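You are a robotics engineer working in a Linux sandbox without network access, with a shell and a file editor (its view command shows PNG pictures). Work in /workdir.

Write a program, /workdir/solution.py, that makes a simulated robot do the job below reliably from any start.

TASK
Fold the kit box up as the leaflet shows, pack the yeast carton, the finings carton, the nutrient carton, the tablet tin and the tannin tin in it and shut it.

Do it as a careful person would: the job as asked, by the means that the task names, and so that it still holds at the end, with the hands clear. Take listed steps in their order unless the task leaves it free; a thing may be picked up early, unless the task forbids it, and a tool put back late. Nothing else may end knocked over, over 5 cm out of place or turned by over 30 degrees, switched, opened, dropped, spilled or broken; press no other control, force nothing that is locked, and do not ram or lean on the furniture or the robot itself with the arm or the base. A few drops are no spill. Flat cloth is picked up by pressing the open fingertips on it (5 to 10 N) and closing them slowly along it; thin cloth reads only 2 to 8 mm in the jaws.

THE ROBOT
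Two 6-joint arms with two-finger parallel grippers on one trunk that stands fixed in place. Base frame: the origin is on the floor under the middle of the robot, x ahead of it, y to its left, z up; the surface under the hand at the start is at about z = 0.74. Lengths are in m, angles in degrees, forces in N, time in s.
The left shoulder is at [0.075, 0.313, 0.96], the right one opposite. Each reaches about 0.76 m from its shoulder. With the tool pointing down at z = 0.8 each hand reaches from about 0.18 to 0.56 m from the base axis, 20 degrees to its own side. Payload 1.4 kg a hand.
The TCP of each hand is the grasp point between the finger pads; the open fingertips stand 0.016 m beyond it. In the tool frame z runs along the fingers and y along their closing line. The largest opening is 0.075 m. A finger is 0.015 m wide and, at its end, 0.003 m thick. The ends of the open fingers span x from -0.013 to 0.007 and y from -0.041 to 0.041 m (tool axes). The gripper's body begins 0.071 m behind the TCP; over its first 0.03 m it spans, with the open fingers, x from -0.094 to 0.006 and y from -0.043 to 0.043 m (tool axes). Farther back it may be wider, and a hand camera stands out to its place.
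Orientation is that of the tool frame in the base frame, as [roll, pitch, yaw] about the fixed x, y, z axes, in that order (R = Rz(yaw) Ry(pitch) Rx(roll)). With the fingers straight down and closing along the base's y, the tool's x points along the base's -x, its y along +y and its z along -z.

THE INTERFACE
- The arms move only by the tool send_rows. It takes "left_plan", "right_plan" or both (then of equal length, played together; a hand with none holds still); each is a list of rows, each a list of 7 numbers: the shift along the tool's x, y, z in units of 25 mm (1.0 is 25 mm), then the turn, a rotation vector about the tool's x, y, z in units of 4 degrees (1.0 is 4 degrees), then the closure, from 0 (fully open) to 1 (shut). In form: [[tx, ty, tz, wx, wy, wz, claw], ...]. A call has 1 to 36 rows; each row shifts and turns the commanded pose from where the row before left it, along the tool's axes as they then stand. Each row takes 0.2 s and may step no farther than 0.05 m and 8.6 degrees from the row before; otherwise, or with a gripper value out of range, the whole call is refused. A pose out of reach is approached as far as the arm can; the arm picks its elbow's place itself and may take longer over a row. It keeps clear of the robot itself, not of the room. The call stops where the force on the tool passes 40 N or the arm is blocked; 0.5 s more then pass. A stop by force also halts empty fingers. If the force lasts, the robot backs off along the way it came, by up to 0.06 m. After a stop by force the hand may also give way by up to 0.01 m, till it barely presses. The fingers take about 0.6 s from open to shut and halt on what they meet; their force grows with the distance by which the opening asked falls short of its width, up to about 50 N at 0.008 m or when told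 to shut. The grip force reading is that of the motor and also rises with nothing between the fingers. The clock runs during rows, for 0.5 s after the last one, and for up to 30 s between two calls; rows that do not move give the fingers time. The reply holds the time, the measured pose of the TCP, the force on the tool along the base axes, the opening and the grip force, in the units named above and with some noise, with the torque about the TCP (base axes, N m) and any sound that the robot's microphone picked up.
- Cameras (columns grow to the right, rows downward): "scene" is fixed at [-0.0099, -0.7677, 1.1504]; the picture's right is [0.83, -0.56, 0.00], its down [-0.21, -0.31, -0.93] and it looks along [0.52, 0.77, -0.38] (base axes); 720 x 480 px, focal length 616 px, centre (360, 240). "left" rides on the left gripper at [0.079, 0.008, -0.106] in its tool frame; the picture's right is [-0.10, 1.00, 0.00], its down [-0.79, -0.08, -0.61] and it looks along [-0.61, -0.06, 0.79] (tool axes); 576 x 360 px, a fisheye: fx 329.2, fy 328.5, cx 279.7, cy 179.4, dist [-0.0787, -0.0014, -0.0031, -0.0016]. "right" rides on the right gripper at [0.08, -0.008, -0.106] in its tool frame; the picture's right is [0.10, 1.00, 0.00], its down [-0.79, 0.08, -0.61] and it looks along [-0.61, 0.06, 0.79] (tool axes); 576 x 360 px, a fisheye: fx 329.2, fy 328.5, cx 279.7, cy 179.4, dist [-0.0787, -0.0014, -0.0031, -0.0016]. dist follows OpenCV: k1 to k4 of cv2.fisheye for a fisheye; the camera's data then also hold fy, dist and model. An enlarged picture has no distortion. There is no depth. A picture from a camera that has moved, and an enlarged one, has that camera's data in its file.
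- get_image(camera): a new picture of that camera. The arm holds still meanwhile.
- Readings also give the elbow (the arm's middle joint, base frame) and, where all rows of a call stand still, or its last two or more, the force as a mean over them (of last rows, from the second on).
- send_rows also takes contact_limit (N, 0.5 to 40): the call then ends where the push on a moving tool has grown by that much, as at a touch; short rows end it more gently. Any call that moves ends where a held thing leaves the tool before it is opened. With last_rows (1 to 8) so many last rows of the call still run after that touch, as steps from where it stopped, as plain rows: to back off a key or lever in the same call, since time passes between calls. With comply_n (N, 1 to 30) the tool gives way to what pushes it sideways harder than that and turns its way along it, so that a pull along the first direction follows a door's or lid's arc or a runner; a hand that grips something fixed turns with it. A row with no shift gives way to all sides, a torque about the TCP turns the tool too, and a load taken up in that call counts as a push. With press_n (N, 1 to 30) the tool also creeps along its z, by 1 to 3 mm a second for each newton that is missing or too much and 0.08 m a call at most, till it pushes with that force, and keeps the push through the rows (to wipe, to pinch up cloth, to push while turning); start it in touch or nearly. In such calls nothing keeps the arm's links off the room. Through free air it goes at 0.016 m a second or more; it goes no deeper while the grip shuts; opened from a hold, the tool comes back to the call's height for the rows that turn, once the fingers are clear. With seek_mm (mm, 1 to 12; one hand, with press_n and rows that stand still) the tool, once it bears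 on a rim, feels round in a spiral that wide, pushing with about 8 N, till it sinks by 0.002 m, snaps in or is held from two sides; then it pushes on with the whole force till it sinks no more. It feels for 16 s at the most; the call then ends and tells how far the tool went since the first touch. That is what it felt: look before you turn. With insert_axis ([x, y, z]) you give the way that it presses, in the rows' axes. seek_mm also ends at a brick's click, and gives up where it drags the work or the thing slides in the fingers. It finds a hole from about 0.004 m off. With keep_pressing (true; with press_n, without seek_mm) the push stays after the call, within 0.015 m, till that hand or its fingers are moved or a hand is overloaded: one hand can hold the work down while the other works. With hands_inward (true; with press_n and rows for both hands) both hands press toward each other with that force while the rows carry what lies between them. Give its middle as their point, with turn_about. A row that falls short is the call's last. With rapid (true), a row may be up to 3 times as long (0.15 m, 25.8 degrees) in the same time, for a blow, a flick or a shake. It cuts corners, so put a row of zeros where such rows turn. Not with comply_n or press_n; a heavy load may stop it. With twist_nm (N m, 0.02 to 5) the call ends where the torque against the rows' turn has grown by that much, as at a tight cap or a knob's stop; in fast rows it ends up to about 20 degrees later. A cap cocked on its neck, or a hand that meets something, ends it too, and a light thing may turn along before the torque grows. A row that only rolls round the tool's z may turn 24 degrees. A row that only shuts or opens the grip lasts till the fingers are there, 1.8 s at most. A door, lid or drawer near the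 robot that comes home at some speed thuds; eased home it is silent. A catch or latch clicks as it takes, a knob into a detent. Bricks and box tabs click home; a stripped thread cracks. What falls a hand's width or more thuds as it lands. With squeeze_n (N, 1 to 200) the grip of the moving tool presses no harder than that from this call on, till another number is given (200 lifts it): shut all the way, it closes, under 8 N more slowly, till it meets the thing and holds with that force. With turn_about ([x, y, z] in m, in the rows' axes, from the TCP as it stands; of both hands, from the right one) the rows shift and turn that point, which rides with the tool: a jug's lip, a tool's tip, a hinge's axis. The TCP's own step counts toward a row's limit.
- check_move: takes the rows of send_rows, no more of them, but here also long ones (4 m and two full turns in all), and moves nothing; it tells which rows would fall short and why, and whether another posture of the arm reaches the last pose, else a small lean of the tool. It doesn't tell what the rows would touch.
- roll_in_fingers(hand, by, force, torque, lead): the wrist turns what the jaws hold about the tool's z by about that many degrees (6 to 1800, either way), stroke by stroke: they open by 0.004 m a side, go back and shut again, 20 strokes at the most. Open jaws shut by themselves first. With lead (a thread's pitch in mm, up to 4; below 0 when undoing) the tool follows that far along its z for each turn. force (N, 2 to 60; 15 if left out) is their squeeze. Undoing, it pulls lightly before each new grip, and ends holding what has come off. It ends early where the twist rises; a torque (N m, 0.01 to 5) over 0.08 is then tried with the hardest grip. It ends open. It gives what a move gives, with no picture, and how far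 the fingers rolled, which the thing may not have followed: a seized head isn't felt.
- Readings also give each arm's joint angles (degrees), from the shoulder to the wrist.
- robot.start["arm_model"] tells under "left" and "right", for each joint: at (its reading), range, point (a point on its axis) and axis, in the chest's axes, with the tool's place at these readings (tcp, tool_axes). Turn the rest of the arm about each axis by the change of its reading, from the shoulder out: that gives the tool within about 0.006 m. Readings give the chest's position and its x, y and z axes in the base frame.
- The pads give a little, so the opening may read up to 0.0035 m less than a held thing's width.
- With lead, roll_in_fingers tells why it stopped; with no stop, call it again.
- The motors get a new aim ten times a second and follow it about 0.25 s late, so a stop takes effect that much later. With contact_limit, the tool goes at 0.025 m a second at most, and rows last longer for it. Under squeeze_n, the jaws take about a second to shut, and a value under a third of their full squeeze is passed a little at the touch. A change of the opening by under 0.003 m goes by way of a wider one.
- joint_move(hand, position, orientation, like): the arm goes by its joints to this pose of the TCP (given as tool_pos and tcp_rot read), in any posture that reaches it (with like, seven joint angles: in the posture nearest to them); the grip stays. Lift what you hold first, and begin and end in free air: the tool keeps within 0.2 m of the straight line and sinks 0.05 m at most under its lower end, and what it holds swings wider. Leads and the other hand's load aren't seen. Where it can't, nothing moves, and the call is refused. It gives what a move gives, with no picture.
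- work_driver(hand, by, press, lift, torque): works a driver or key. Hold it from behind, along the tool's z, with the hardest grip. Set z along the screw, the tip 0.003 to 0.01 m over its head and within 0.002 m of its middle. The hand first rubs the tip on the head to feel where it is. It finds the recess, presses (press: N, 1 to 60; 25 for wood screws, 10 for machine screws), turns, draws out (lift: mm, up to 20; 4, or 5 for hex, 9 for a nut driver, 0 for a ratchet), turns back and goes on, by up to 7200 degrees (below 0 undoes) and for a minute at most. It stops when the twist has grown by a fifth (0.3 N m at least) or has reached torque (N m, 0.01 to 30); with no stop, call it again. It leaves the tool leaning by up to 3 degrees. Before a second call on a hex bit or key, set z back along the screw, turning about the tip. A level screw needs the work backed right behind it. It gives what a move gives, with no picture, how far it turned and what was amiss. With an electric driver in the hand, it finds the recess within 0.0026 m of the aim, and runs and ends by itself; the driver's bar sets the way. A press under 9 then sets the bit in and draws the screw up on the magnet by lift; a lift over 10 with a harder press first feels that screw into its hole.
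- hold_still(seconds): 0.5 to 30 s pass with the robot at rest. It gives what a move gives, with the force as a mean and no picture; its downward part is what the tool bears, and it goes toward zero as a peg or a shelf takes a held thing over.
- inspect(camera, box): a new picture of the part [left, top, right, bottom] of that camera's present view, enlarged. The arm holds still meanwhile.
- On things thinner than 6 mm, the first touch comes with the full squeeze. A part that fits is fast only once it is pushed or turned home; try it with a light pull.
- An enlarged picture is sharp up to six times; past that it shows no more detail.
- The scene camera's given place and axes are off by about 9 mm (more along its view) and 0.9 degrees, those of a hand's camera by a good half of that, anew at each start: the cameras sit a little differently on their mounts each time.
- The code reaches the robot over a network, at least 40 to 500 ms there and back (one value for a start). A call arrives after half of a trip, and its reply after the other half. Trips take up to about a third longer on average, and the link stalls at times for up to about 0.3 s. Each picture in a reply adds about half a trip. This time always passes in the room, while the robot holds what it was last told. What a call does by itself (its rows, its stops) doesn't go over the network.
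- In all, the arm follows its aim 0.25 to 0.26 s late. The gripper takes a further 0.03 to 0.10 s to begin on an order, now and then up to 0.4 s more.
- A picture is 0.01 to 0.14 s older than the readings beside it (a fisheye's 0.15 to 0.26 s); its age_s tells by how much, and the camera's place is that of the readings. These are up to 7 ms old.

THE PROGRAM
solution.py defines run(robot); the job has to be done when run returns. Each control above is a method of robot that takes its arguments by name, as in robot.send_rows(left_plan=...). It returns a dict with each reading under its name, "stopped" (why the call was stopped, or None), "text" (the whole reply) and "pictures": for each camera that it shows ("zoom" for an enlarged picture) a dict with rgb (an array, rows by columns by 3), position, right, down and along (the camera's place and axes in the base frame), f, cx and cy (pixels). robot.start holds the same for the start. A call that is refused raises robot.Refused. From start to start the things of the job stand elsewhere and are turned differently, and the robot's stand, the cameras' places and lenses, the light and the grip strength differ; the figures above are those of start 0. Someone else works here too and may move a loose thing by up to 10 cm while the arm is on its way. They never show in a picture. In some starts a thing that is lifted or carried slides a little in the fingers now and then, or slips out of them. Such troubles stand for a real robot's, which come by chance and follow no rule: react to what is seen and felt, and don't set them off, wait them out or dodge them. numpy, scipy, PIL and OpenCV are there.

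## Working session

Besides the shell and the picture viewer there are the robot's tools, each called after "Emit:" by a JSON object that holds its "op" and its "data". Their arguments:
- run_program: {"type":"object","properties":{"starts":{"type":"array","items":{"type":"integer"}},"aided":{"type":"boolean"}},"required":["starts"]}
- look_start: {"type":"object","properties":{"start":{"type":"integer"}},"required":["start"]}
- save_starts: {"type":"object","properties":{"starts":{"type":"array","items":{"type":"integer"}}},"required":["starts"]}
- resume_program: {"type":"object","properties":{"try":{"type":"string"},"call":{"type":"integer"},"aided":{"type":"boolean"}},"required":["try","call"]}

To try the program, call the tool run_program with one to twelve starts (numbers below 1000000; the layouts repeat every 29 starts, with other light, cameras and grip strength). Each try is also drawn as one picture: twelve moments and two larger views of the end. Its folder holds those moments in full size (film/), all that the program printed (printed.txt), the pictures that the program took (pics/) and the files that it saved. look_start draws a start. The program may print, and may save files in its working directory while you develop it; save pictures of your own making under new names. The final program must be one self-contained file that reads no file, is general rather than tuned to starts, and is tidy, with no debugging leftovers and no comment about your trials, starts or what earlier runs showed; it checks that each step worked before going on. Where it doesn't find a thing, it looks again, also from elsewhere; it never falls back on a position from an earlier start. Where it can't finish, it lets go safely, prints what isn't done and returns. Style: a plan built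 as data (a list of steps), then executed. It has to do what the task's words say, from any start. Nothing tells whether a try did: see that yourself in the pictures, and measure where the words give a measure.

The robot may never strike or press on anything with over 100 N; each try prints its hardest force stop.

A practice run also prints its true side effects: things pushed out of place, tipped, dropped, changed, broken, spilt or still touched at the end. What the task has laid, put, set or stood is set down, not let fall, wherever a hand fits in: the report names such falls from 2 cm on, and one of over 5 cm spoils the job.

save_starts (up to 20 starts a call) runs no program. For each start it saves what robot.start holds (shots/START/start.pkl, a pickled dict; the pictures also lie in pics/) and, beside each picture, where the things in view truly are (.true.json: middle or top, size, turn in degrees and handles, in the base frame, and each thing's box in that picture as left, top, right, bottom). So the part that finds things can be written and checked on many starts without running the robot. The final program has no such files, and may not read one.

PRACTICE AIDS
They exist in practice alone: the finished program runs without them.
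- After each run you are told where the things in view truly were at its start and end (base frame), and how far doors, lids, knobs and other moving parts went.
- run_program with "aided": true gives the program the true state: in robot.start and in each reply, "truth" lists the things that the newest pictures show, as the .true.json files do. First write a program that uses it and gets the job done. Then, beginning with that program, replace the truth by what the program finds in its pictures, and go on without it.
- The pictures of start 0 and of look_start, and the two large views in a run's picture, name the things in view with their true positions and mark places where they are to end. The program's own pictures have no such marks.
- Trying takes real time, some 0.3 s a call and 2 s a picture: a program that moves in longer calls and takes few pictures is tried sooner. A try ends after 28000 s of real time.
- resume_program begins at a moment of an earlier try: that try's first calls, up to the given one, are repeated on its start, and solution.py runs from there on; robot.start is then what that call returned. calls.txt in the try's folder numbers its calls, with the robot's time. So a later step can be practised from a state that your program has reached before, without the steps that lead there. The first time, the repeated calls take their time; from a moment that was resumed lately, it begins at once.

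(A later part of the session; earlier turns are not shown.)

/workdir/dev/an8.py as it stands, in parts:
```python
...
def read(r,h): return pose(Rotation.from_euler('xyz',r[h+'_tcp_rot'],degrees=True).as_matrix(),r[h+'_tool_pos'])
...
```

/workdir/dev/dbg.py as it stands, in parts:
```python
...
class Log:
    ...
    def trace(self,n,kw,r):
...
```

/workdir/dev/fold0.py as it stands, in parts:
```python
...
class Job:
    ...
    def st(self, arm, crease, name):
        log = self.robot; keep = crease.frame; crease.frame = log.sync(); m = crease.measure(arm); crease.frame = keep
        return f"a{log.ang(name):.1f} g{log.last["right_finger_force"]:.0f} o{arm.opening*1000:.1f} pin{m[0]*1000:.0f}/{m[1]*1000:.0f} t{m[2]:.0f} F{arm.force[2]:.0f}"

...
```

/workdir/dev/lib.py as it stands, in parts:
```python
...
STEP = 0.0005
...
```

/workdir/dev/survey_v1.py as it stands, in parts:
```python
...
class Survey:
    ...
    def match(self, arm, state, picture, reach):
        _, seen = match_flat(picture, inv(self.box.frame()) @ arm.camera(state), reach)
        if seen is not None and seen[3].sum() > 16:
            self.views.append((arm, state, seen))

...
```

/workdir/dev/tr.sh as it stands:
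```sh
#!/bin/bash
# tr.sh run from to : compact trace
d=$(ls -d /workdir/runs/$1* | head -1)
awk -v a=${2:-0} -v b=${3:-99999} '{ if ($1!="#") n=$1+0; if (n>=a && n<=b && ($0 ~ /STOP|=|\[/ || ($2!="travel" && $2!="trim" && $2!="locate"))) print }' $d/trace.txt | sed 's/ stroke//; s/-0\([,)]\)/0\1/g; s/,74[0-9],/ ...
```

```bash
cd /workdir/dev; ./tr.sh 075_start25 330 470 170 | grep -v "sight\| view"
```

```text
330 play R(119,-5,88) m(-2,-5,-3) z(-18,-1) F(-1,-1,0) o36.2 g0
331 play R(119,-4,58) m(-2,-4,-3) z(-18,0) F(0,0,1) o36.2 g0
332 play R(108,0,17) m(-1,1,-6) z(-17,0) F(1,0,1) o36.2 g0
333 play R(109,0,17) m(0,-1,-5) z(-17,0) F(-2,0,-1) o36.2 g0
334 play R(112,2,18) m(3,2,-3) z(-17,1) F(-1,0,-2) o36.2 g0
335 play R(110,0,19) m(2,2,-3) z(-17,1) F(-1,0,-1) o2.5 g52 box=400,-64,-170,0
336 play R(110,1,20) m(-1,-1,-6) z(-17,0) F(-1,-2,0) o2.6 g23 box=403,-89,-170,1 side+=72
337 play R(110,2,26) m(-3,-3,0) z(-18,0) F(-1,-1,-3) o2.6 g22 box=405,-86,-170,2 side+=70
338 play R(111,3,17) m(-3,-2,-6) z(-18,0) F(0,0,1) o36.4 g0 box=405,-86,-170,0
339 play R(129,6,64) m(0,2,-7) z(-17,0) F(0,0,-2) o36.4 g0
340 play R(78,-12,180) m(6,1,-1) z(0,0) F(3,1,-1) o75.0 g0
342 play R(89,94,146) m(-4,-1,-2) z(-7,-37) F(-2,1,0) o75.0 g0
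# fit 0.54 True []
# err [-1  0 -1] 
# top (top, right, 0.036, 1) 42 [0.1]
344 play R(35,-158,53) m(2,-4,3) z(0,-1) F(3,3,1) o60.1 g0
345 play R(27,-165,8) m(-7,-4,0) z(-1,2) F(2,2,1) o73.5 g0
346 play R(36,-160,2) m(2,0,-3) z(0,3) F(-2,-2,0) o73.5 g0
347 play R(34,-158,3) m(-1,3,-3) z(0,3) F(-2,-3,0) o73.5 g0
348 play R(33,-159,3) m(-1,1,2) z(0,3) F(1,1,15) o73.4 g0
349 play R(33,-160,3) m(-1,-2,0) z(0,2) F(1,2,24) o73.1 g0
350 play R(32,-160,2) m(-2,-4,-2) z(0,2) F(-1,-6,17) o55.0 g18 box=405,-84,-170,0
351 play R(34,-151,20) m(-1,1,-5) z(-1,-41) F(-1,-4,8) o48.4 g0 inner=6
352 play R(34,-160,13) m(0,-4,-1) z(0,-20) F(2,2,8) o48.9 g0 fe-=75
353 play R(38,-169,53) m(0,-2,0) z(0,0) F(4,3,0) o72.9 g0 box=406,-86,-171,0
354 play R(52,-20,103) m(-3,0,-4) z(-6,-38) F(-2,0,-1) o72.9 g0
356 play R(111,-138,143) m(3,4,-6) z(-21,3) F(0,0,-1) o72.9 g0
# fit 0.46 True []
# err [-1 -2  0] 
# top (top, right, 0.036, 1) 42 [0.1]
358 play R(33,-154,52) m(-3,-1,2) z(0,0) F(3,2,1) o59.6 g0
359 play R(33,-162,9) m(-3,-3,1) z(-1,2) F(3,2,1) o71.8 g0
360 play R(33,-161,9) m(-3,-1,1) z(-1,3) F(2,2,0) o71.8 g0
361 play R(39,-157,3) m(3,1,-5) z(0,3) F(0,1,3) o71.8 g0
362 play R(36,-159,3) m(0,0,2) z(0,3) F(-1,3,14) o71.2 g0
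363 play R(36,-159,3) m(0,0,0) z(0,2) F(2,5,25) o71.2 g0
364 play R(35,-160,2) m(-2,-5,-2) z(0,2) F(1,-4,15) o51.6 g10 inner=8
365 play R(36,-151,21) m(-1,2,-4) z(0,-40) F(0,-2,9) o49.9 g2 top=13 inner=39
366 play R(35,-161,12) m(-2,-4,-1) z(0,-18) F(3,2,6) o49.3 g0 top=-0 inner=15
367 play R(36,-170,55) m(-1,0,2) z(-1,0) F(2,4,0) o74.5 g0 box=407,-89,-171,0
368 play R(107,-144,143) m(-1,0,-6) z(-21,3) F(-2,-2,0) o74.5 g0
370 play R(83,4,148) m(-4,-2,-1) z(-6,-38) F(-2,0,1) o74.5 g0
# fit 0.46 True []
# err [-2  0  0] {side-: 5}
# top (top, right, 0.036, 1) 42 [0.1]
372 play R(36,-155,51) m(0,-1,1) z(0,0) F(3,2,0) o60.1 g0
373 play R(30,-164,10) m(-6,-3,2) z(-1,2) F(3,3,1) o71.0 g0
374 play R(39,-157,3) m(2,2,-2) z(0,4) F(-3,-1,-2) o71.0 g0
375 play R(38,-159,6) m(3,2,-2) z(0,3) F(3,2,0) o71.0 g0
376 play R(37,-160,3) m(1,1,2) z(1,3) F(2,4,15) o70.9 g0
377 play R(37,-161,4) m(1,0,1) z(1,3) F(3,6,24) o70.6 g0
378 play R(35,-159,1) m(-1,-4,-2) z(0,2) F(-1,-4,17) o51.3 g15 box=407,-87,-171,0
379 play R(37,-150,20) m(0,1,-5) z(0,-40) F(-1,-4,10) o48.6 g1 top=12 inner=49
380 play R(37,-160,11) m(0,-4,-1) z(0,-16) F(3,1,6) o48.8 g2 top=3 inner=31
381 play R(37,-173,56) m(0,-3,3) z(0,-1) F(1,3,-1) o72.7 g0 box=408,-92,-171,0 top=0 inner=22
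382 play R(69,-128,103) m(-1,-3,-5) z(-21,3) F(-2,-1,-1) o72.7 g0
384 play R(51,-23,104) m(-4,1,-3) z(-6,-38) F(1,0,1) o72.7 g0
# fit 0.49 True []
# err [-2 -1 -1] 
# {box: (408, -92, 742, -171.0, 0), back ear+: 67.4, side+: 70.6, front ear+: 60.7, top: 0.5, back ear-: 75.9, side-: 71.6, inner: 21.7, front ear-: 74.9}
# STEP 6 crease the front walls top 56
# pair 0.12 0.12 0.15
# hold {kind: (right, 45, 20, 1)} 0.13 [  21.28 -110.1     5.  ]
386 play R(22,-109,47) m(0,1,-5) z(-14,-41) F(-1,1,0) o28.7 g0
387 play R(25,-108,10) m(3,1,-7) z(-14,-41) F(0,0,0) o0.0 g36
388 play R(18,-109,5) m(-5,0,0) z(-14,-42) F(5,5,27) o0.0 g36
389 play R(18,-110,5) m(-5,-1,0) z(-14,-42) F(4,5,20) o0.0 g36
# push up -0.04 1
390 play L(-43,-198,96) m(1,-1,2) z(0,45) F(-1,-1,1) o29.9 g0
391 play L(-44,-187,37) m(0,-2,-2) z(0,45) F(-2,0,1) o29.9 g0
392 play L(-42,-172,17) m(2,-1,-2) z(1,45) F(2,-2,2) o29.9 g0
393 play L(-40,-149,31) m(4,-1,-3) z(1,45) F(-1,-3,-2) o30.3 g1 top=7 inner=35
#    goal 40.00 est 37.24 r 36.57 push -0.28
394 play L(-40,-141,38) m(4,1,-3) z(1,46) F(-1,-2,-6) o30.8 g3 top=14 inner=46
#    goal 53.00 est 50.71 r 34.70 push -0.51
395 play L(-40,-136,43) m(4,-1,-4) z(1,51) F(0,-4,-3) o30.8 g2 top=18 inner=52
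#    goal 66.00 est 61.21 r 34.32 push -0.98
396 play L(-40,-129,47) m(4,0,-3) z(1,57) F(1,-5,-1) o30.8 g3 top=20 inner=67
#    goal 79.00 est 77.50 r 33.74 push -1.13
397 play L(-40,-119,46) m(3,2,-5) z(1,57) F(3,-5,1) o30.6 g2 inner=87
#    goal 92.00 est 94.77 r 31.91 push -0.86
398 play L(-38,-113,44) m(4,-1,-7) z(0,57) F(2,-6,1) o30.3 g1 inner=100
#    goal 105.00 est 106.63 r 30.48 push -0.69
399 play L(-38,-107,39) m(4,-2,-8) z(0,57) F(2,-6,3) o30.2 g1 fe+=70 inner=115
#    goal 118.00 est 121.05 r 28.74 push -0.39
#    goal 118 est 121.05 r 28.74 push -0.08
#    goal 118 est 121.05 r 28.74 push 0.22
400 play L(-38,-181,117) m(3,1,0) z(0,48) F(1,0,-1) o30.0 g0 fe+=61 top=9 inner=59
401 play R(31,-84,63) m(2,1,-7) z(-13,-42) F(-2,0,-1) o0.0 g36 box=410,-92,-172,0
402 play R(180,401,177) m(-4,-4,-3) z(0,0) F(0,0,-1) o0.0 g36
403 play L(56,-191,152) m(-1,0,2) z(5,38) F(-3,0,-1) o75.2 g0
405 play L(-22,-158,105) m(2,-2,-2) z(3,21) F(1,-2,1) o75.2 g0
# fit 0.40 True []
# err [-2 -3  0] {top: -10}
# {box: (410, -92, 742, -172.0, 0), back ear+: 67.4, side+: 70.6, front ear+: 61.4, top: 8.6, back ear-: 75.9, side-: 71.6, inner: 59.0, front ear-: 74.9}
# STEP 7 roll the front wall over and lock its tabs
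# pair 0.15 0.14 0.15
# hold {kind: (right, 26, 0, 0)} 0.15 [-0. 50.  5.]
407 play L(31,-605,182) m(-2,-1,3) z(-1,0) F(-1,0,-1) o75.2 g0
408 play R(0,53,50) m(-3,1,-3) z(0,-26) F(0,1,0) o0.0 g36
409 play R(2,51,15) m(-1,-1,-2) z(0,-26) F(0,0,1) o0.0 g37
410 play R(4,52,5) m(1,0,0) z(0,-26) F(3,4,27) o0.0 g36
411 play R(4,52,6) m(1,0,1) z(0,-26) F(2,4,20) o0.0 g36
# pull {how: (0.0, 1, 0.2)} [0.13]
412 play L(2,-166,60) m(0,1,-1) z(0,33) F(0,1,1) o36.0 g0
413 play L(3,-143,26) m(1,2,-1) z(0,33) F(2,-1,0) o36.0 g0
414 play L(2,-149,22) m(-1,-4,-5) z(-1,31) F(2,-3,1) o2.3 g52 top=6 inner=53
415 play L(0,-113,83) m(-3,-11,12) z(0,-11) F(1,-6,-3) o2.3 g52 box=410,-91,750,-172,6 side+=68 back=6 fe+=64 front=41 top=9 inner=46
416 play L(3,-127,51) m(0,-3,-5) z(0,8) F(-2,2,0) o36.2 g0 box=410,-90,-172,0 fe+=61 front=17 inner=52 back=0
417 play L(3,-131,93) m(0,-1,-2) z(0,8) F(0,1,-1) o36.2 g0
418 play L(-10,-123,134) m(-1,-2,1) z(22,33) F(4,-1,1) o75.2 g0
420 play L(120,-126,155) m(1,2,4) z(-17,24) F(-1,2,0) o75.2 g0
# fit 0.40 True [top]
422 play L(56,-191,150) m(4,1,-5) z(6,38) F(1,-1,0) o75.2 g0
# fit 0.46 True []
# err [-1 -1  0] {front: -10, top: 7}
424 play R(-2,71,71) m(-6,2,-2) z(0,-28) F(1,0,-2) o0.0 g36
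# arrange [0.06] [0.14] [-40.  60.   0.] 0.00
425 play L(37,-603,180) m(4,0,0) z(1,0) F(2,2,-1) o75.2 g0
426 play R(-5,15,54) m(-6,-1,4) z(-1,0) F(2,0,0) o50.0 g0
427 play R(3,18,38) m(2,2,-5) z(0,1) F(-1,1,0) o50.0 g0
428 play R(1,17,7) m(0,1,-2) z(0,1) F(0,0,1) o50.0 g0
429 play R(-1,16,3) m(-1,1,0) z(0,0) F(0,1,10) o50.5 g0
430 play R(3,2,3) m(-9,4,0) z(-2,1) F(2,4,6) o50.0 g0 box=384,-45,-171,0
431 play R(6,6,66) m(2,4,-7) z(-2,1) F(0,0,-2) o50.2 g0
432 play R(85,-33,170) m(6,3,-10) z(1,1) F(-2,-2,0) o75.0 g0
434 play R(48,91,155) m(3,1,-3) z(12,-39) F(0,0,1) o75.0 g0
# fit 0.55 True []
# err [-3 -1  0] 
# pair 0.15 0.14 0.15
# hold {kind: (right, 26, 0, 0)} 0.15 [ 0. 50.  5.]
436 play R(2,51,45) m(-1,1,-8) z(0,-26) F(-2,0,-1) o0.0 g10
437 play R(2,50,12) m(-1,-1,-5) z(0,-26) F(-1,0,2) o0.0 g10
438 play R(4,51,5) m(1,1,0) z(0,-25) F(1,3,27) o0.0 g10
439 play R(1,50,6) m(-2,0,1) z(0,-26) F(2,4,23) o0.0 g10
# pull {how: (0.0, 1, 0.2)} [0.15]
440 play L(2,-148,79) m(1,1,-1) z(0,17) F(1,-1,1) o35.9 g0
441 play L(1,-137,42) m(-1,0,0) z(0,17) F(0,-1,1) o35.9 g0
442 play L(2,-141,40) m(0,-3,-2) z(0,16) F(-1,-1,1) o2.3 g48 front=16 top=7
443 play L(1,-105,78) m(-1,-4,8) z(0,-16) F(1,-5,-4) o2.3 g48 box=384,-45,-171,3 back=3 fe+=72 front=55 inner=42
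444 play L(4,-127,52) m(2,-2,-5) z(0,2) F(-2,2,-1) o36.3 g0 box=384,-45,-171,0 fe+=61 front=24 inner=52 back=0
445 play L(2,-125,93) m(0,2,-3) z(0,3) F(1,0,-2) o36.3 g0
446 play L(-12,-123,135) m(-1,1,3) z(23,32) F(4,-1,1) o74.9 g0
448 play L(118,-132,155) m(0,1,5) z(-17,24) F(-3,1,1) o74.9 g0
# fit 0.40 True []
# err [ 1 -1  0] {top: -12}
# push up 0.00 1
450 play L(0,-135,107) m(2,-1,-4) z(0,45) F(2,-1,0) o65.9 g0
451 play L(1,-123,52) m(2,-1,-3) z(1,45) F(0,0,1) o65.9 g0
452 play L(-3,-109,38) m(-2,0,3) z(0,45) F(2,-1,1) o65.9 g0
453 play L(-1,-89,42) m(1,-1,-5) z(0,44) F(0,-1,-3) o65.9 g1 front=36
#    goal 41.00 est 36.63 r 36.03 push -0.44
454 play L(0,-81,53) m(1,0,-2) z(0,47) F(-2,-2,-4) o66.3 g2 fe+=69 front=51
#    goal 54.00 est 51.67 r 35.73 push -0.67
455 play L(0,-76,63) m(1,0,2) z(0,52) F(0,-3,-3) o66.4 g3 box=384,-44,-171,1 fe+=77 front=64 fe-=80
#    goal 67.00 est 67.75 r 38.27 push -0.60
456 play L(0,-71,64) m(1,0,-1) z(0,57) F(-1,-4,-1) o66.3 g2 box=384,-44,-171,0 fe+=84 front=78 fe-=85
#    goal 80.00 est 78.40 r 35.88 push -0.76
457 play L(0,-75,57) m(1,1,1) z(0,58) F(0,-3,1) o42.7 g1 fe+=90 front=83 inner=54 fe-=87
#    goal 82.00 est 83.79 r 38.06 push -0.58
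458 play L(0,-68,55) m(1,5,1) z(1,50) F(0,-3,-1) o41.1 g0 fe+=104 front=92 fe-=99
#    goal 82.00 est 90.62 r 37.80 push 0.29
459 play L(0,-69,55) m(1,5,1) z(0,49) F(1,-2,-1) o41.1 g0
#    goal 82.00 est 90.24 r 37.95 push 1.11
460 play L(-1,-67,53) m(0,6,3) z(1,40) F(1,-2,3) o39.4 g0 fe+=108 front=94 top=9 side-=74 inner=61 fe-=102
#    goal 80.57 est 89.99 r 38.95 push 2.05
461 play L(-1,-67,53) m(0,6,3) z(1,39) F(0,-1,2) o39.7 g1
#    goal 80.57 est 89.32 r 38.80 push 2.93
462 play L(-2,-67,55) m(-1,6,8) z(0,29) F(2,-2,8) o36.8 g2 fe+=110 inner=66
#    goal 79.14 est 88.83 r 44.33 push 3.89
463 play L(-2,-68,54) m(-1,5,7) z(0,29) F(2,-1,8) o36.8 g2
#    goal 79.14 est 87.74 r 43.99 push 4.75
464 play L(-1,-69,56) m(0,3,13) z(0,19) F(1,-1,12) o37.2 g3 fe+=112 side-=76 inner=69 fe-=104
#    goal 77.57 est 84.77 r 49.38 push 5.00
465 play L(-2,-69,56) m(-1,3,12) z(0,18) F(2,0,12) o37.2 g3
#    goal 77.57 est 84.30 r 48.93 push 5.00
466 play L(-2,-70,59) m(-1,3,18) z(1,8) F(1,0,17) o38.0 g2 fe+=113 top=11 inner=72
#    goal 76.00 est 83.52 r 55.11 push 5.00
467 play L(-2,-70,58) m(-1,3,17) z(1,7) F(1,0,17) o38.0 g2 inner=73
#    goal 76.00 est 83.29 r 54.52 push 5.00
468 play L(-2,-68,57) m(-1,0,34) z(1,7) F(2,-3,24) o37.5 g1 fe+=115 top=13 side-=78 fe-=106
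#    goal 76.00 est 85.61 r 53.59 push 5.00
469 play L(-2,-68,55) m(-1,0,32) z(1,6) F(1,-3,26) o37.6 g1 inner=75
#    goal 76.00 est 84.84 r 51.82 push 5.00
470 play L(0,-70,51) m(1,-2,28) z(2,6) F(1,-2,28) o37.6 g1 inner=76
#    goal 76.00 est 82.92 r 48.22 push 5.00
```

```bash
cd /workdir/dev; cat > s56.py <<'E'
import re,sys
for s in sys.argv[2:]:
    L=open(f'../runs/{sys.argv[1]}_start{s}/trace.txt').read().split('\n')
    step=None; out=[]; st={'top':0,'inner':0,'front':0}
    for l in L:
        m=re.match(r'# STEP (\d+)',l)
        if m: step=int(m.group(1)); 
        if m and step in(5,6): out.append(f'\n  S{step}')
        if step in (5,6):
            if l.startswith('# top ('): out.append('|'+l[11:34].replace(' ',''))
            if l.startswith('# hold {'): out.append('|H'+re.sub(r'\s+',' ',l[14:]))
            if l.startswith('# push up'): out.append('|P'+l[10:])
            if not l.startswith('#'):
                ch=dict(re.findall(r' (top|inner|front)=(-?\d+)',l))
                if ch:
                    st.update({k:int(v) for k,v in ch.items()}); out.append(f"{st['top']}/{st['inner']}")
    print('==',s,' '.join(out))
E
python3 s56.py 075 21 23 24 25 26 27 28 16 20 3 10
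```

```text
== 21 
  S5 |right,0.018,1)42[0 |right,0.036,1)42[0 7/0 |right,0.036,1)42[0 14/0 
  S6 |H(right, 45, 0, 1)} 0.11 [ 2. -106. 5.] |P0.04 1 25/6 33/10 38/11 57/11 70/11 85/11 98/11 114/11 58/2
== 23 
  S5 |right,0.036,1)42[0 12/36 0/14 |right,0.036,1)42[0 0/16 0/14 
  S6 |H(right, 45, 20, 1)} 0.09 [ 21.28 -110.1 5. ] |P-0.04 1 5/21 13/33 31/38 39/38 45/39 57/39 65/39 81/39 41/21
== 24 
  S5 |right,-0.036,-1)42 |right,-0.036,-1)42 |right,-0.036,-1)42 |right,-0.018,-1)42 |right,-0.018,-1)42 28/18 8/2 |right,-0.018,-1)42 8/7 11/7 
  S6 11/7 |H(left, 45, 0, 1)} 0.12 [ 12. -106. 5.] |H(left, 45, -20, 1)} 0.12 [ 1.28 -110.1 5. ] |H(left, 45, -20, 1)} 0.12 [ 1.28 -110.1 5. ] |H(left, 45, 0, -1)} 0.11 [ -2. -106. 5.]
== 25 
  S5 |right,0.036,1)42[0 0/6 |right,0.036,1)42[0 0/8 13/39 0/15 |right,0.036,1)42[0 12/49 3/31 0/22 
  S6 |H(right, 45, 20, 1)} 0.13 [ 21.28 -110.1 5. ] |P-0.04 1 7/35 14/46 18/52 20/67 20/87 20/100 20/115 9/59
== 26 
  S5 |right,0.018,1)42[0 0/6 |right,0.018,1)42[0 |right,0.018,1)42[0 0/11 3/11 |right,0.018,1)42[0 
  S6 |H(right, 45, 20, 1)} 0.12 [ 11.28 -110.1 5. ] |P-0.04 -1 3/7 0/2 23/39 4/13 |H(right, 45, 0, 1)} 0.10 [ 2. -106. 5.] |P0.04 1 10/20 17/29 24/36 42/36 55/36 66/36 78/36 90/36 46/18
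== 27 
  S5 |right,-0.036,-1)42 |right,-0.018,-1)42 |right,-0.036,-1)42 |right,-0.018,-1)42 3/0 |right,-0.036,-1)42 3/7 |right,-0.036,-1)42 3/9 |right,-0.018,-1)42 3/14 
  S6 |H(left, 45, 0, -1)} 0.10 [ -2. -106. 5.] 3/14 |H(left, 45, 0, 1)} 0.14 [ 2. -106. 5.] |P0.04 -1 16/30 21/36 26/38 43/38 70/38 79/38 94/38 47/20
== 28 
  S5 |right,0.036,1)42[0 |right,0.036,1)42[0 |right,0.036,1)42[0 0/2 0/4 |right,0.018,1)42[0 |right,0.018,1)42[0 0/7 |right,0.036,1)42[0 13/41 0/17 
  S6 |H(right, 45, 0, 1)} 0.10 [ 2. -106. 5.] |P0.04 1 4/24 10/34 15/41 25/48 28/58 28/71 28/84 28/99 13/50
== 16 
  S5 |right,0.036,1)42[0 |right,0.036,1)42[0 2/0 2/3 0/8 |right,0.036,1)42[0 12/44 3/28 0/20 
  S6 |H(right, 45, 20, 1)} 0.10 [ 21.28 -110.1 5. ] |P-0.04 1 8/34 14/48 14/52 14/68 14/87 13/100 13/115 2/60
== 20 
  S5 |right,0.036,1)42[0 12/35 0/12 |right,0.036,1)42[0 0/14 |right,0.036,1)42[0 12/47 2/28 0/21 
  S6 |H(right, 45, 20, 1)} 0.14 [ 11.28 -110.1 5. ] |H(right, 26, 0, 0)} 0.15 [ 10. -106. 5.] |P-0.04 1 4/26 9/37 15/50 15/58 15/71 15/85 15/101 15/114 5/59
== 3 
  S5 |right,-0.036,-1)30 20/14 8/4 6/1 |right,-0.036,-1)42 3/11 
  S6 |H(left, 45, 0, -1)} 0.09 [ -12. -106. 5.] |H(left, 45, -20, 1)} 0.12 [ 1.28 -110.1 5. ] |P-0.04 1 11/20 17/27 20/30 25/30 47/33 81/33 91/30 103/30 53/15
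== 10 
  S5 |right,-0.036,-1)42 0/9 |right,-0.036,-1)42 13/44 3/27 1/20 
  S6 |H(left, 45, 20, -1)} 0.14 [ -21.28 -110.1 5. ] |H(left, 45, 20, -1)} 0.12 [ -21.28 -110.1 5. ] |H(left, 45, 0, 1)} 0.14 [ 12. -106. 5.] |H(left, 45, -20, 1)} 0.13 [ 1.28 -110.1 5. ]
```

View /workdir/runs/075_start21/film.png

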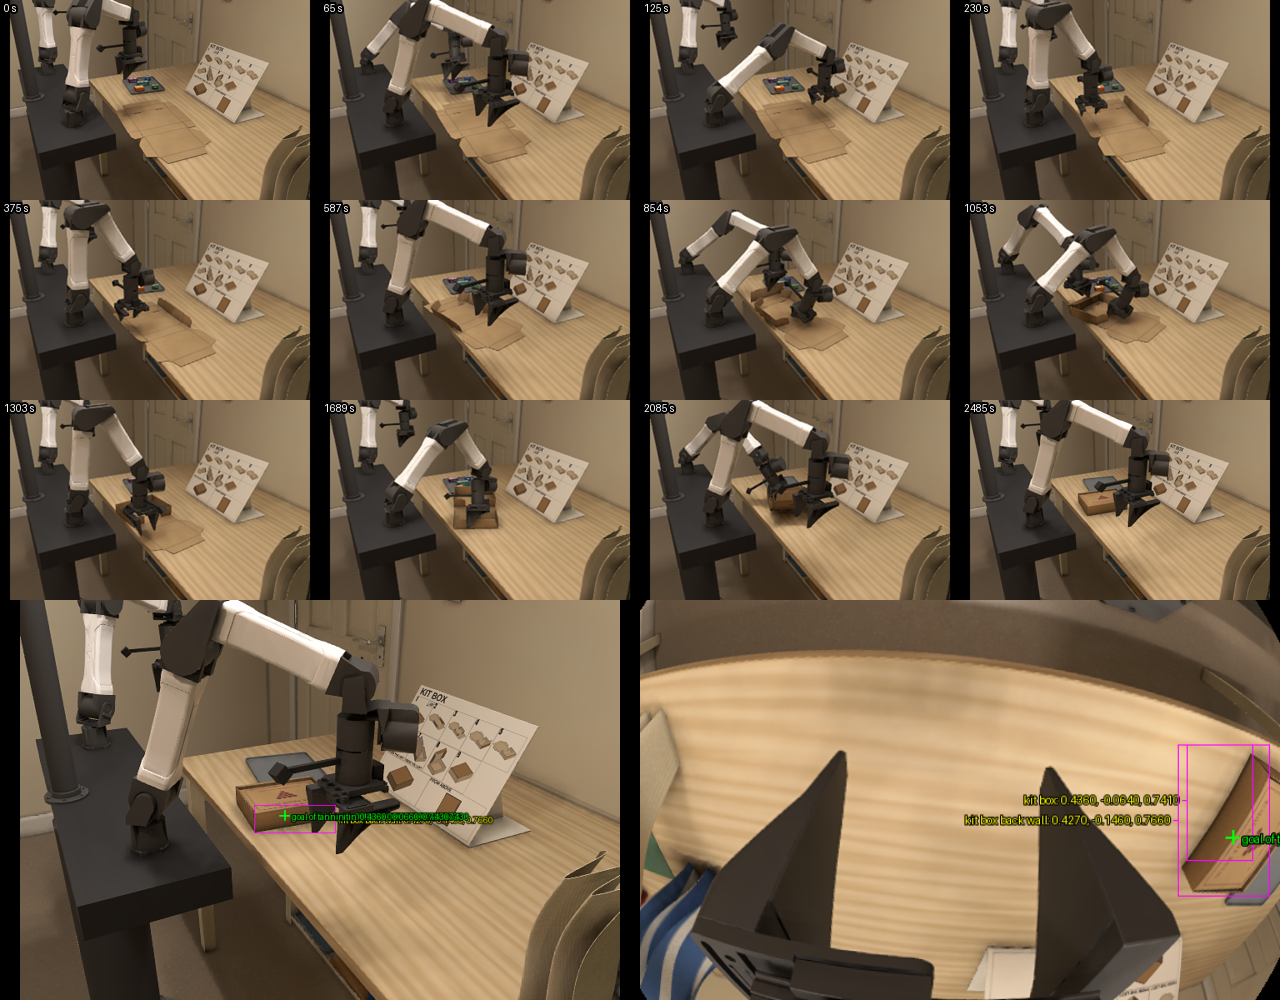

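```bash
cd /workdir/dev; ./tr.sh 075_start21 351 510 150 | grep -v "sight\| view\|goal" | cut -c1-150 | sed 's/ play / /'
```

```text
# fit 0.50 True []
# err [1 0 0] 
# {box: (401, -152, 742, -166.0, 0), front ear+: 72.5, side+: 73.5, top: 58.2, inner: 2.5, back ear+: 65.3, front ear-: 73.3, side-: 70.1, back ear-: 
# STEP 7 roll the front wall over and lock its tabs
# pair 0.14 0.14 0.12
# hold {kind: (right, 26, 0, 0)} 0.15 [ 0. 50.  5.]
352 R(-8,53,55) m(-7,3,2) z(-2,-26) F(0,1,2) o0.0 g0
353 R(-6,49,14) m(-5,-1,-3) z(-1,-26) F(-1,1,1) o0.0 g0
354 R(-9,52,5) m(-8,1,0) z(-1,-26) F(3,3,25) o0.0 g0
355 R(-9,52,5) m(-8,1,1) z(-1,-26) F(3,3,22) o0.0 g0
# pull {how: (0.0, 1, 0.45)} [0.09]
356 L(2,-165,62) m(2,0,1) z(0,31) F(-1,1,0) o35.8 g0
357 L(-1,-144,27) m(-1,1,0) z(0,31) F(1,-1,1) o35.8 g0
358 L(-3,-145,26) m(-2,0,0) z(-1,31) F(2,-3,2) o1.9 g51 inner=0
359 L(-2,-122,79) m(-3,-11,7) z(0,-1) F(2,-6,-4) o1.9 g52 box=402,-152,753,-166,8 front=24 back=8
360 L(0,-132,53) m(0,-2,-3) z(0,14) F(-2,2,0) o36.0 g0 box=401,-151,-166,0 front=8 inner=2 back=0
361 L(-3,-138,95) m(-2,2,1) z(0,14) F(0,0,-2) o36.0 g0
362 L(-15,-124,130) m(1,-1,-3) z(25,31) F(4,-2,0) o75.1 g0
364 L(112,-139,153) m(0,1,2) z(-15,25) F(-2,2,0) o75.1 g0
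# fit 0.52 True []
# err [1 1 0] 
366 R(-10,68,66) m(-3,1,-8) z(-2,-26) F(0,0,-2) o0.0 g0
# arrange [0.06] [0.14] [-20.  30.   0.] 10.00
367 L(-41,-657,178) m(3,2,-2) z(1,0) F(3,1,-1) o75.1 g0
368 R(-9,68,79) m(-2,1,-9) z(-2,-26) F(1,-1,-2) o0.0 g0
369 R(114,19,86) m(-2,-1,-8) z(-15,-30) F(-2,1,-1) o36.0 g0
370 R(114,18,48) m(-2,-2,-9) z(-15,-30) F(0,0,2) o36.0 g0
371 R(99,5,16) m(-8,5,-7) z(-16,-28) F(-1,1,1) o36.0 g0
372 R(94,1,19) m(-13,0,-3) z(-16,-30) F(1,1,-1) o36.0 g0
373 R(105,1,21) m(-2,1,-1) z(-14,-30) F(-1,1,-2) o36.0 g0
374 R(104,0,24) m(-8,-1,1) z(-15,-31) F(1,0,0) o8.1 g0 box=407,-150,-167,0
375 R(107,-1,25) m(-13,2,-1) z(-17,-30) F(2,0,1) o2.3 g23 box=395,-119,-156,1 side+=71
376 R(106,0,24) m(-6,-1,-1) z(-14,-31) F(-1,1,0) o2.3 g24 box=385,-118,-156,0 side+=73
377 R(100,-3,19) m(-11,-4,-4) z(-16,-31) F(0,0,1) o36.4 g0
378 R(114,21,66) m(-12,-1,1) z(-17,-29) F(0,-1,-1) o36.4 g0 box=388,-119,-155,0
379 R(99,54,161) m(-2,2,3) z(-11,-19) F(2,-2,-1) o75.1 g0
381 R(119,-63,138) m(-1,-2,-4) z(-22,9) F(-2,0,0) o75.1 g0
# fit 0.54 True []
# err [1 0 0] 
# pair 0.15 0.14 0.15
# hold {kind: (right, 26, 0, 0)} 0.15 [-0. 50.  5.]
383 R(-9,53,53) m(-8,3,0) z(-2,-26) F(2,-1,1) o21.1 g0
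384 R(-4,52,11) m(-3,1,-5) z(-1,-26) F(0,0,1) o0.0 g0
385 R(-9,55,5) m(-8,4,0) z(-2,-26) F(1,1,23) o0.0 g0
386 R(-9,55,5) m(-8,4,0) z(-2,-26) F(1,1,21) o0.0 g0
# pull {how: (0.0, -1, 0.2)} [0.15]
387 L(-1,-155,79) m(0,0,4) z(0,22) F(-1,2,0) o35.9 g0
388 L(-1,-137,36) m(0,3,-2) z(0,22) F(0,-3,2) o35.9 g0
389 L(-2,-139,36) m(-1,1,-1) z(0,21) F(0,-3,1) o2.3 g54 top=60 inner=0
390 L(-2,-109,82) m(-1,-6,12) z(0,-15) F(0,-6,-3) o2.3 g53 box=388,-120,751,-155,6 front=39 back=6
391 L(-1,-127,53) m(0,-1,-3) z(0,5) F(0,2,0) o36.2 g0 box=388,-119,-155,0 front=16 top=58 inner=2 back=0
392 L(-2,-127,99) m(-2,2,3) z(0,5) F(0,0,-1) o36.2 g0
393 L(-58,-119,117) m(1,-2,-4) z(9,19) F(-1,3,0) o74.9 g0
395 L(36,-91,137) m(1,1,-2) z(-34,15) F(0,1,1) o74.9 g0
# fit 0.62 True []
# err [-2 -1  0] 
397 R(-13,70,75) m(-6,0,2) z(-5,-27) F(0,0,-1) o0.0 g0
# pair 0.15 0.14 0.15
# hold {kind: (right, 26, 0, 0)} 0.15 [ 0. 50.  5.]
398 L(-166,-605,179) m(1,0,-1) z(0,1) F(0,1,-1) o74.9 g0
399 R(-4,53,52) m(-6,2,-1) z(-2,-26) F(0,1,1) o0.0 g0
400 R(-5,54,15) m(-7,4,-2) z(-1,-25) F(0,1,1) o0.0 g0
401 R(-5,55,6) m(-7,5,1) z(-1,-25) F(2,1,25) o0.0 g0
402 R(-5,55,6) m(-7,5,1) z(-1,-25) F(3,2,22) o0.0 g0
# pull {how: (0.0, 1, 0.45)} [0.09]
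403 L(5,-145,83) m(2,0,1) z(0,13) F(0,1,1) o36.0 g0
404 L(1,-137,43) m(-1,-1,0) z(0,13) F(0,0,0) o36.0 g0
405 L(1,-135,42) m(-2,1,0) z(0,14) F(-1,-1,1) o2.3 g42
406 L(1,-111,82) m(-1,-6,11) z(0,-9) F(1,-5,-3) o2.3 g43 box=388,-119,750,-155,6 front=40 top=52 inner=1 back=6
407 L(3,-125,52) m(1,1,-4) z(0,4) F(-1,3,0) o36.1 g0 box=388,-119,-155,0 front=18 top=58 inner=2 back=0
408 L(3,-128,97) m(1,1,1) z(0,4) F(0,1,-1) o36.1 g0
409 L(44,-116,198) m(1,2,3) z(8,20) F(-1,3,0) o74.9 g0
411 L(-38,-99,137) m(0,-2,0) z(31,25) F(2,-1,0) o74.9 g0
# fit 0.66 True []
# err [-1  1  1] 
# push up 0.00 -1
413 L(-1,-141,146) m(-3,-1,1) z(-1,45) F(-1,3,1) o66.1 g0
414 L(2,-142,102) m(1,-2,-5) z(0,44) F(-1,0,0) o66.1 g0
415 L(1,-127,51) m(-1,0,-1) z(-1,45) F(0,-2,1) o66.1 g0
416 L(-1,-114,32) m(-2,-1,0) z(-1,45) F(0,-1,2) o66.1 g0
417 L(-1,-94,42) m(-2,-5,-5) z(-1,44) F(0,-3,-3) o66.4 g1 front=30
418 L(-1,-77,61) m(-2,7,6) z(-1,48) F(0,-3,-2) o66.6 g2 fe+=79 front=63 fe-=78
419 L(-1,-76,65) m(-2,3,4) z(-1,53) F(0,-4,0) o66.3 g3 fe+=80 front=67 fe-=80
420 L(0,-75,66) m(-1,-1,1) z(-1,57) F(0,-4,2) o66.2 g1 fe+=83 front=73 top=56 fe-=83
421 L(1,-79,58) m(0,-1,1) z(-1,58) F(-1,-2,1) o42.8 g0 fe+=89 front=77 fe-=89
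422 L(0,-72,56) m(-1,4,3) z(-1,49) F(-1,-3,-1) o41.3 g1 fe+=100 front=85 fe-=100 side-=72
423 L(0,-72,56) m(-1,4,3) z(-1,49) F(-1,-2,-1) o41.3 g1
424 L(0,-72,53) m(-1,3,3) z(-1,39) F(0,-1,1) o39.0 g2 fe+=104 front=82 top=70 inner=4 fe-=104 side-=75
425 L(0,-72,54) m(-1,3,3) z(-1,39) F(-1,-1,1) o39.0 g2
426 L(0,-71,52) m(-1,4,5) z(0,29) F(1,-2,6) o38.0 g2 fe+=110 top=77 fe-=108 side-=79
427 L(0,-71,52) m(-1,4,5) z(0,29) F(0,-1,7) o38.0 g2
428 L(0,-74,45) m(-1,0,1) z(0,18) F(0,1,8) o38.1 g2 fe+=108 front=80 top=95 inner=9 fe-=94 side-=91
429 L(0,-75,48) m(-1,0,8) z(0,6) F(1,0,14) o37.7 g1 inner=10 fe-=91
430 L(-1,-75,48) m(-2,-4,25) z(-1,5) F(2,-4,21) o37.5 g0 top=93 inner=13
431 L(-1,-76,47) m(-2,-6,24) z(-1,4) F(3,-2,23) o37.6 g1 fe-=89
432 L(-1,-78,43) m(-1,-7,20) z(-1,3) F(2,-3,25) o37.6 g1
433 L(0,-73,49) m(-1,-3,7) z(-1,1) F(1,-4,11) o34.6 g21 inner=15
434 L(1,-77,50) m(0,-5,1) z(-1,1) F(-1,3,9) o26.7 g2 fe+=105 top=94 inner=10
435 L(0,-80,50) m(-1,-6,0) z(-1,1) F(0,4,9) o22.3 g4 fe+=102
436 L(0,-82,51) m(-1,-6,0) z(-1,1) F(0,3,9) o18.0 g1 fe+=96 front=76 top=96 inner=8
437 L(1,-82,62) m(0,-9,7) z(0,4) F(1,-4,1) o35.3 g0 fe+=93 top=78 inner=5 side-=83
438 L(1,-82,51) m(0,-12,27) z(0,3) F(2,-4,25) o37.5 g0 front=73 top=92 inner=17 side-=90
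439 L(2,-84,46) m(1,-14,23) z(0,3) F(1,-4,26) o37.5 g0
440 L(2,-85,45) m(1,-15,22) z(0,3) F(2,-5,28) o37.6 g0 fe-=91
441 L(2,-77,51) m(1,-8,7) z(0,1) F(1,-5,14) o29.7 g0 inner=15
442 L(1,-78,51) m(0,-6,-1) z(0,1) F(-1,3,9) o26.9 g2 fe+=89 top=94 inner=13 fe-=89
443 L(2,-78,51) m(1,-4,0) z(0,2) F(-1,2,10) o22.0 g1 inner=11
444 L(1,-78,51) m(0,-2,0) z(0,2) F(0,2,10) o18.0 g1 top=95 inner=10
445 L(0,-76,61) m(-1,-3,5) z(0,5) F(1,-5,2) o35.9 g0 fe+=91 top=82 inner=8 side-=84
446 L(0,-75,52) m(-1,-5,29) z(-1,4) F(1,-3,24) o38.6 g5 fe+=89 front=71 top=94 inner=13 side-=90
447 L(1,-78,49) m(0,-7,26) z(-1,4) F(1,-3,27) o38.6 g5
448 L(1,-79,46) m(0,-8,23) z(-1,4) F(1,-3,29) o38.6 g4
449 L(1,-77,52) m(0,-7,7) z(0,1) F(0,-5,12) o29.7 g0 inner=14
450 L(1,-77,51) m(0,-5,-1) z(0,1) F(-1,3,9) o25.6 g1
451 L(1,-75,51) m(0,-1,0) z(-1,2) F(-1,3,9) o21.6 g0 inner=13
452 L(0,-75,51) m(-1,1,0) z(-1,2) F(-1,2,9) o18.2 g1
453 L(1,-77,61) m(0,-4,6) z(0,5) F(0,-4,2) o36.3 g0 fe+=91 top=83 inner=9 side-=84
454 L(0,-77,68) m(-2,2,8) z(0,1) F(0,-3,1) o34.2 g0 fe+=85 front=67 top=81 fe-=85 side-=82
455 R(-10,75,78) m(-6,4,4) z(-4,-25) F(-1,-1,-2) o0.0 g0
456 L(-1,-88,88) m(-2,-1,-3) z(0,0) F(0,0,-1) o34.2 g0 box=391,-126,-155,0 fe+=74 front=46 top=59 inner=6 fe-=78
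457 R(252,314,174) m(4,-5,-6) z(-2,0) F(-1,2,0) o0.0 g0 side+=76
458 L(3,-105,149) m(0,0,0) z(-19,9) F(0,2,0) o74.9 g0
460 L(9,-162,116) m(2,2,2) z(-10,28) F(0,2,1) o74.9 g0
# fit 0.55 True [side-, front ear-]
462 L(-112,-73,132) m(1,1,5) z(8,21) F(3,-3,-1) o74.9 g0
# fit 0.45 True []
# err [0 1 1] {top: 11}
# pair 0.15 0.14 0.15
# hold {kind: (right, 26, 0, 0)} 0.15 [ 0. 50.  5.]
464 L(-163,-613,182) m(5,-2,2) z(0,0) F(-3,0,0) o74.9 g0
465 R(2,49,48) m(3,0,-5) z(0,-26) F(2,0,1) o0.0 g0
466 R(1,49,13) m(2,0,-4) z(0,-26) F(1,-1,2) o0.0 g0
467 R(0,50,5) m(1,1,0) z(1,-26) F(4,2,26) o0.0 g0
468 R(0,50,5) m(1,1,0) z(1,-26) F(3,3,21) o0.0 g0
# push up 0.00 -1
469 L(4,-125,122) m(2,2,-1) z(0,45) F(-1,1,-1) o66.0 g0
470 L(3,-121,63) m(1,-6,-5) z(-1,44) F(-1,-1,1) o66.0 g0 top=61
471 L(1,-98,52) m(0,3,3) z(-1,46) F(0,-3,3) o66.0 g0 front=50 top=81 inner=8
472 L(1,-74,66) m(0,4,5) z(-1,53) F(0,-3,-1) o66.4 g1 fe+=84 side+=71 front=73 top=58 inner=6 fe-=84
473 L(1,-70,69) m(0,2,3) z(-1,58) F(0,-4,1) o66.3 g1 fe+=94 front=82 top=54 fe-=90
474 L(2,-77,56) m(1,0,-1) z(-1,58) F(0,-2,1) o43.3 g0 fe+=90 front=79 fe-=87
475 L(3,-73,56) m(1,3,2) z(-1,49) F(-1,-3,-2) o41.2 g0 fe+=99 front=84 top=56 fe-=95
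476 L(3,-70,52) m(1,5,1) z(0,39) F(0,-1,1) o39.4 g0 fe+=108 side+=76 front=87 top=64 inner=7 fe-=101
477 L(2,-71,52) m(0,4,2) z(-1,39) F(0,-1,1) o39.4 g0
478 L(2,-70,50) m(1,5,2) z(0,29) F(1,-2,7) o38.3 g2 fe+=113 side+=81 top=74 inner=9 fe-=103
479 L(3,-70,50) m(1,4,2) z(0,29) F(1,-1,7) o38.3 g2
480 L(3,-76,44) m(1,-2,0) z(0,16) F(1,-1,10) o38.1 g2 fe+=107 side+=92 front=80 top=93 inner=12 fe-=92
481 L(2,-77,47) m(1,-3,7) z(0,5) F(1,-1,14) o37.8 g2 fe+=104 top=92 inner=16 fe-=90
482 L(2,-76,47) m(0,-6,24) z(-1,4) F(2,-4,22) o37.5 g0 fe+=102 top=90 inner=19
483 L(2,-77,47) m(0,-7,24) z(-1,3) F(2,-2,24) o37.5 g0
484 L(2,-80,42) m(1,-10,18) z(-1,3) F(2,-2,26) o37.5 g1
485 L(2,-74,47) m(0,-4,6) z(-1,1) F(1,-4,13) o33.0 g16 front=82 top=88 inner=22
486 L(2,-76,47) m(0,-4,-1) z(-1,1) F(-1,2,9) o28.8 g18 top=83 inner=30
487 L(2,-77,47) m(0,-4,0) z(-1,1) F(0,2,9) o25.5 g20 fe+=100 top=79 inner=36
488 L(2,-78,47) m(1,-2,0) z(-1,2) F(0,3,9) o22.6 g24 front=83 top=75 inner=43
489 L(3,-76,56) m(1,-3,5) z(0,4) F(0,-5,2) o36.3 g0 fe+=90 side+=85 front=78 top=73 inner=23
490 L(6,-77,7) m(4,-8,-17) z(0,4) F(-1,3,7) o39.1 g2 side+=90 front=89 top=96 inner=63
491 L(4,-64,9) m(2,14,4) z(0,2) F(0,-2,0) o38.3 g2 top=93 inner=48
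492 L(3,-71,7) m(2,8,-2) z(0,0) F(-1,0,-3) o25.6 g10 top=96 inner=63
493 L(2,-78,10) m(1,0,3) z(0,-1) F(0,0,4) o8.6 g52 side+=88 front=90 top=70 inner=110
494 L(2,-77,9) m(0,1,0) z(0,-1) F(-1,1,0) o10.4 g8
495 L(2,-78,10) m(1,0,0) z(0,-1) F(-1,1,0) o8.2 g42
496 L(2,-78,10) m(0,0,0) z(0,-1) F(-1,2,0) o8.8 g30 top=77 inner=103
497 L(2,-78,10) m(0,0,0) z(0,-1) F(-1,2,0) o8.8 g31
498 L(2,-78,11) m(0,0,1) z(0,-1) F(-1,1,-1) o9.1 g7 top=81 inner=100 [heard: click, click]
499 L(1,-78,11) m(1,1,1) z(0,-1) F(0,2,-1) o34.3 g0
500 R(-3,68,66) m(-3,2,-7) z(0,-26) F(0,0,-1) o0.0 g0
501 L(3,-80,90) m(1,-2,-2) z(-1,0) F(0,0,-1) o34.3 g0 side-=89
502 R(253,315,169) m(3,-5,-11) z(0,0) F(-1,3,1) o0.0 g0
503 L(-1,-45,203) m(3,-1,-2) z(-20,8) F(0,0,-2) o74.5 g0
505 L(-57,-52,121) m(0,-3,-4) z(9,19) F(-1,3,-1) o74.5 g0
# fit 0.48 True []
# err [0 1 1] 
# {box: (392, -125, 741, -155.0, 0), front ear+: 89.6, side+: 88.8, front: 89.5, top: 80.8, inner: 98.3, back ear+: 65.0, front ear-: 89.6, side-: 88.
# STEP 8 press a back ear home back ear- 82
# pair 0.07 0.08 0.06
# back ear- right (True, 1, (45, 45), 20) 0.15
# hold {kind: (left, 20, 30, 1)} 0.08 [-10.39  -6.     5.  ]
507 L(-11,-8,52) m(-1,-1,1) z(-10,17) F(0,-4,0) o0.0 g41
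508 L(-10,-13,14) m(0,-6,-3) z(-10,17) F(-1,0,1) o0.0 g42
509 L(-9,-15,3) m(1,-8,-2) z(-11,16) F(1,-3,20) o0.0 g42
510 R(-69,118,76) m(-5,2,8) z(1,-19) F(4,-2,-1) o0.0 g0
```

```bash
cd /workdir/dev; cat model.py | sed -n 1,80p
```

```text
# ---------------------------------------------------------------- the box blank
# Box frame: origin under the middle of the floor panel, x across to a side wall,
# y from the front wall to the lid, z up.  Lengths in m, fold angles in degrees.
CARD = 0.003
SIDE_X, END_Y, EAR_Y, WALL = 0.1015, 0.0815, 0.0785, 0.049
TOP_Y, INNER_Y, INNER_END = -0.1305, -0.137, -0.1848
LID_Y, FLAP_Y, FLAP_END, WING_X = 0.1305, 0.2835, 0.3235, 0.097
SIDE_END, WING_END = 0.150, 0.137


def mirrored(half):
    return half + [(-x, y) for x, y in half[::-1]]


def make_panels():
    """name: (parent, a point of the crease, direction away from the crease, outline)."""
    panels = {
        'floor': (None, None, None, mirrored([(SIDE_X, END_Y), (SIDE_X, -END_Y)])),
        'front': ('floor', (0, -END_Y), (0, -1), mirrored([(0.103, -END_Y), (0.103, TOP_Y)])),
        'top': ('front', (0, TOP_Y), (0, -1), mirrored([(0.099, TOP_Y), (0.099, INNER_Y)])),
        'inner': ('top', (0, INNER_Y), (0, -1), mirrored([
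            (0.099, INNER_Y), (0.096, INNER_END), (0.073, INNER_END), (0.071, -0.1875),
            (0.040, -0.1875), (0.038, INNER_END)])),
        'back': ('floor', (0, END_Y), (0, 1), mirrored([(SIDE_X, LID_Y), (SIDE_X, END_Y)])),
        'lid': ('back', (0, LID_Y), (0, 1), mirrored([(WING_X, FLAP_Y), (WING_X, LID_Y)])),
        'flap': ('lid', (0, FLAP_Y), (0, 1), mirrored([(0.0795, FLAP_END), (0.0905, FLAP_Y)])),
    }
    for s, tag in ((1, '+'), (-1, '-')):
        def own(points):
            return [(s * x, y) for x, y in points][::s]
        panels['side' + tag] = ('floor', (s * SIDE_X, 0), (s, 0), own([
            (SIDE_X, EAR_Y), (SIDE_END, EAR_Y), (SIDE_END, -EAR_Y), (SIDE_X, -EAR_Y)]))
        panels['front ear' + tag] = ('side' + tag, (s * 0.126, -EAR_Y), (0, -1), own([
            (0.1045, -EAR_Y), (0.148, -EAR_Y), (0.148, -0.119), (0.138, -0.1385), (0.1045, -0.1385)]))
        panels['back ear' + tag] = ('side' + tag, (s * 0.126, EAR_Y), (0, 1), own([
            (0.1045, 0.134), (0.138, 0.134), (0.148, 0.115), (0.148, EAR_Y), (0.1045, EAR_Y)]))
        panels['wing' + tag] = ('lid', (s * WING_X, 0.2), (s, 0), own([
            (WING_X, 0.2765), (WING_END, 0.2612), (WING_END, 0.183), (0.1275, 0.165),
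            (0.1165, 0.1485), (0.104, 0.1375), (WING_X, 0.1365)]))
    return panels


PANELS = make_panels()
HINGES = [name for name in PANELS if name != 'floor']


def crease(name):
    """A point and the axis of a panel's crease, on the flat blank."""
    _, point, outward, _ = PANELS[name]
    return np.array([*point, CARD / 2]), np.cross([*outward, 0.0], UP)


def panel_frames(angles):
    """Where each panel of the flat blank has gone, in the box frame."""
    frames = {'floor': np.eye(4)}
    for name in HINGES:
        frames[name] = frames[PANELS[name][0]] @ about(*crease(name), angles[name])
    return frames


class Box:
    """What is known of the box: its place on the table and its fold angles."""

    def __init__(self, x, y, yaw, table):
        self.place = np.array([x, y, yaw], float)
        self.table = table
        self.angles = dict.fromkeys(HINGES, 0.0)
        self.fixed = {'inner'}      # hinges that are locked, or too close to the next one to be told from it

    def frame(self, place=None):
        x, y, yaw = self.place if place is None else place
        return pose(rot([0, 0, yaw]), [x, y, self.table])

    def set_frame(self, frame):
        self.place = np.array([frame[0, 3], frame[1, 3], np.arctan2(frame[1, 0], frame[0, 0])])

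    def panel(self, name, **angles):
        return self.frame() @ panel_frames({**self.angles, **angles})[name]
```

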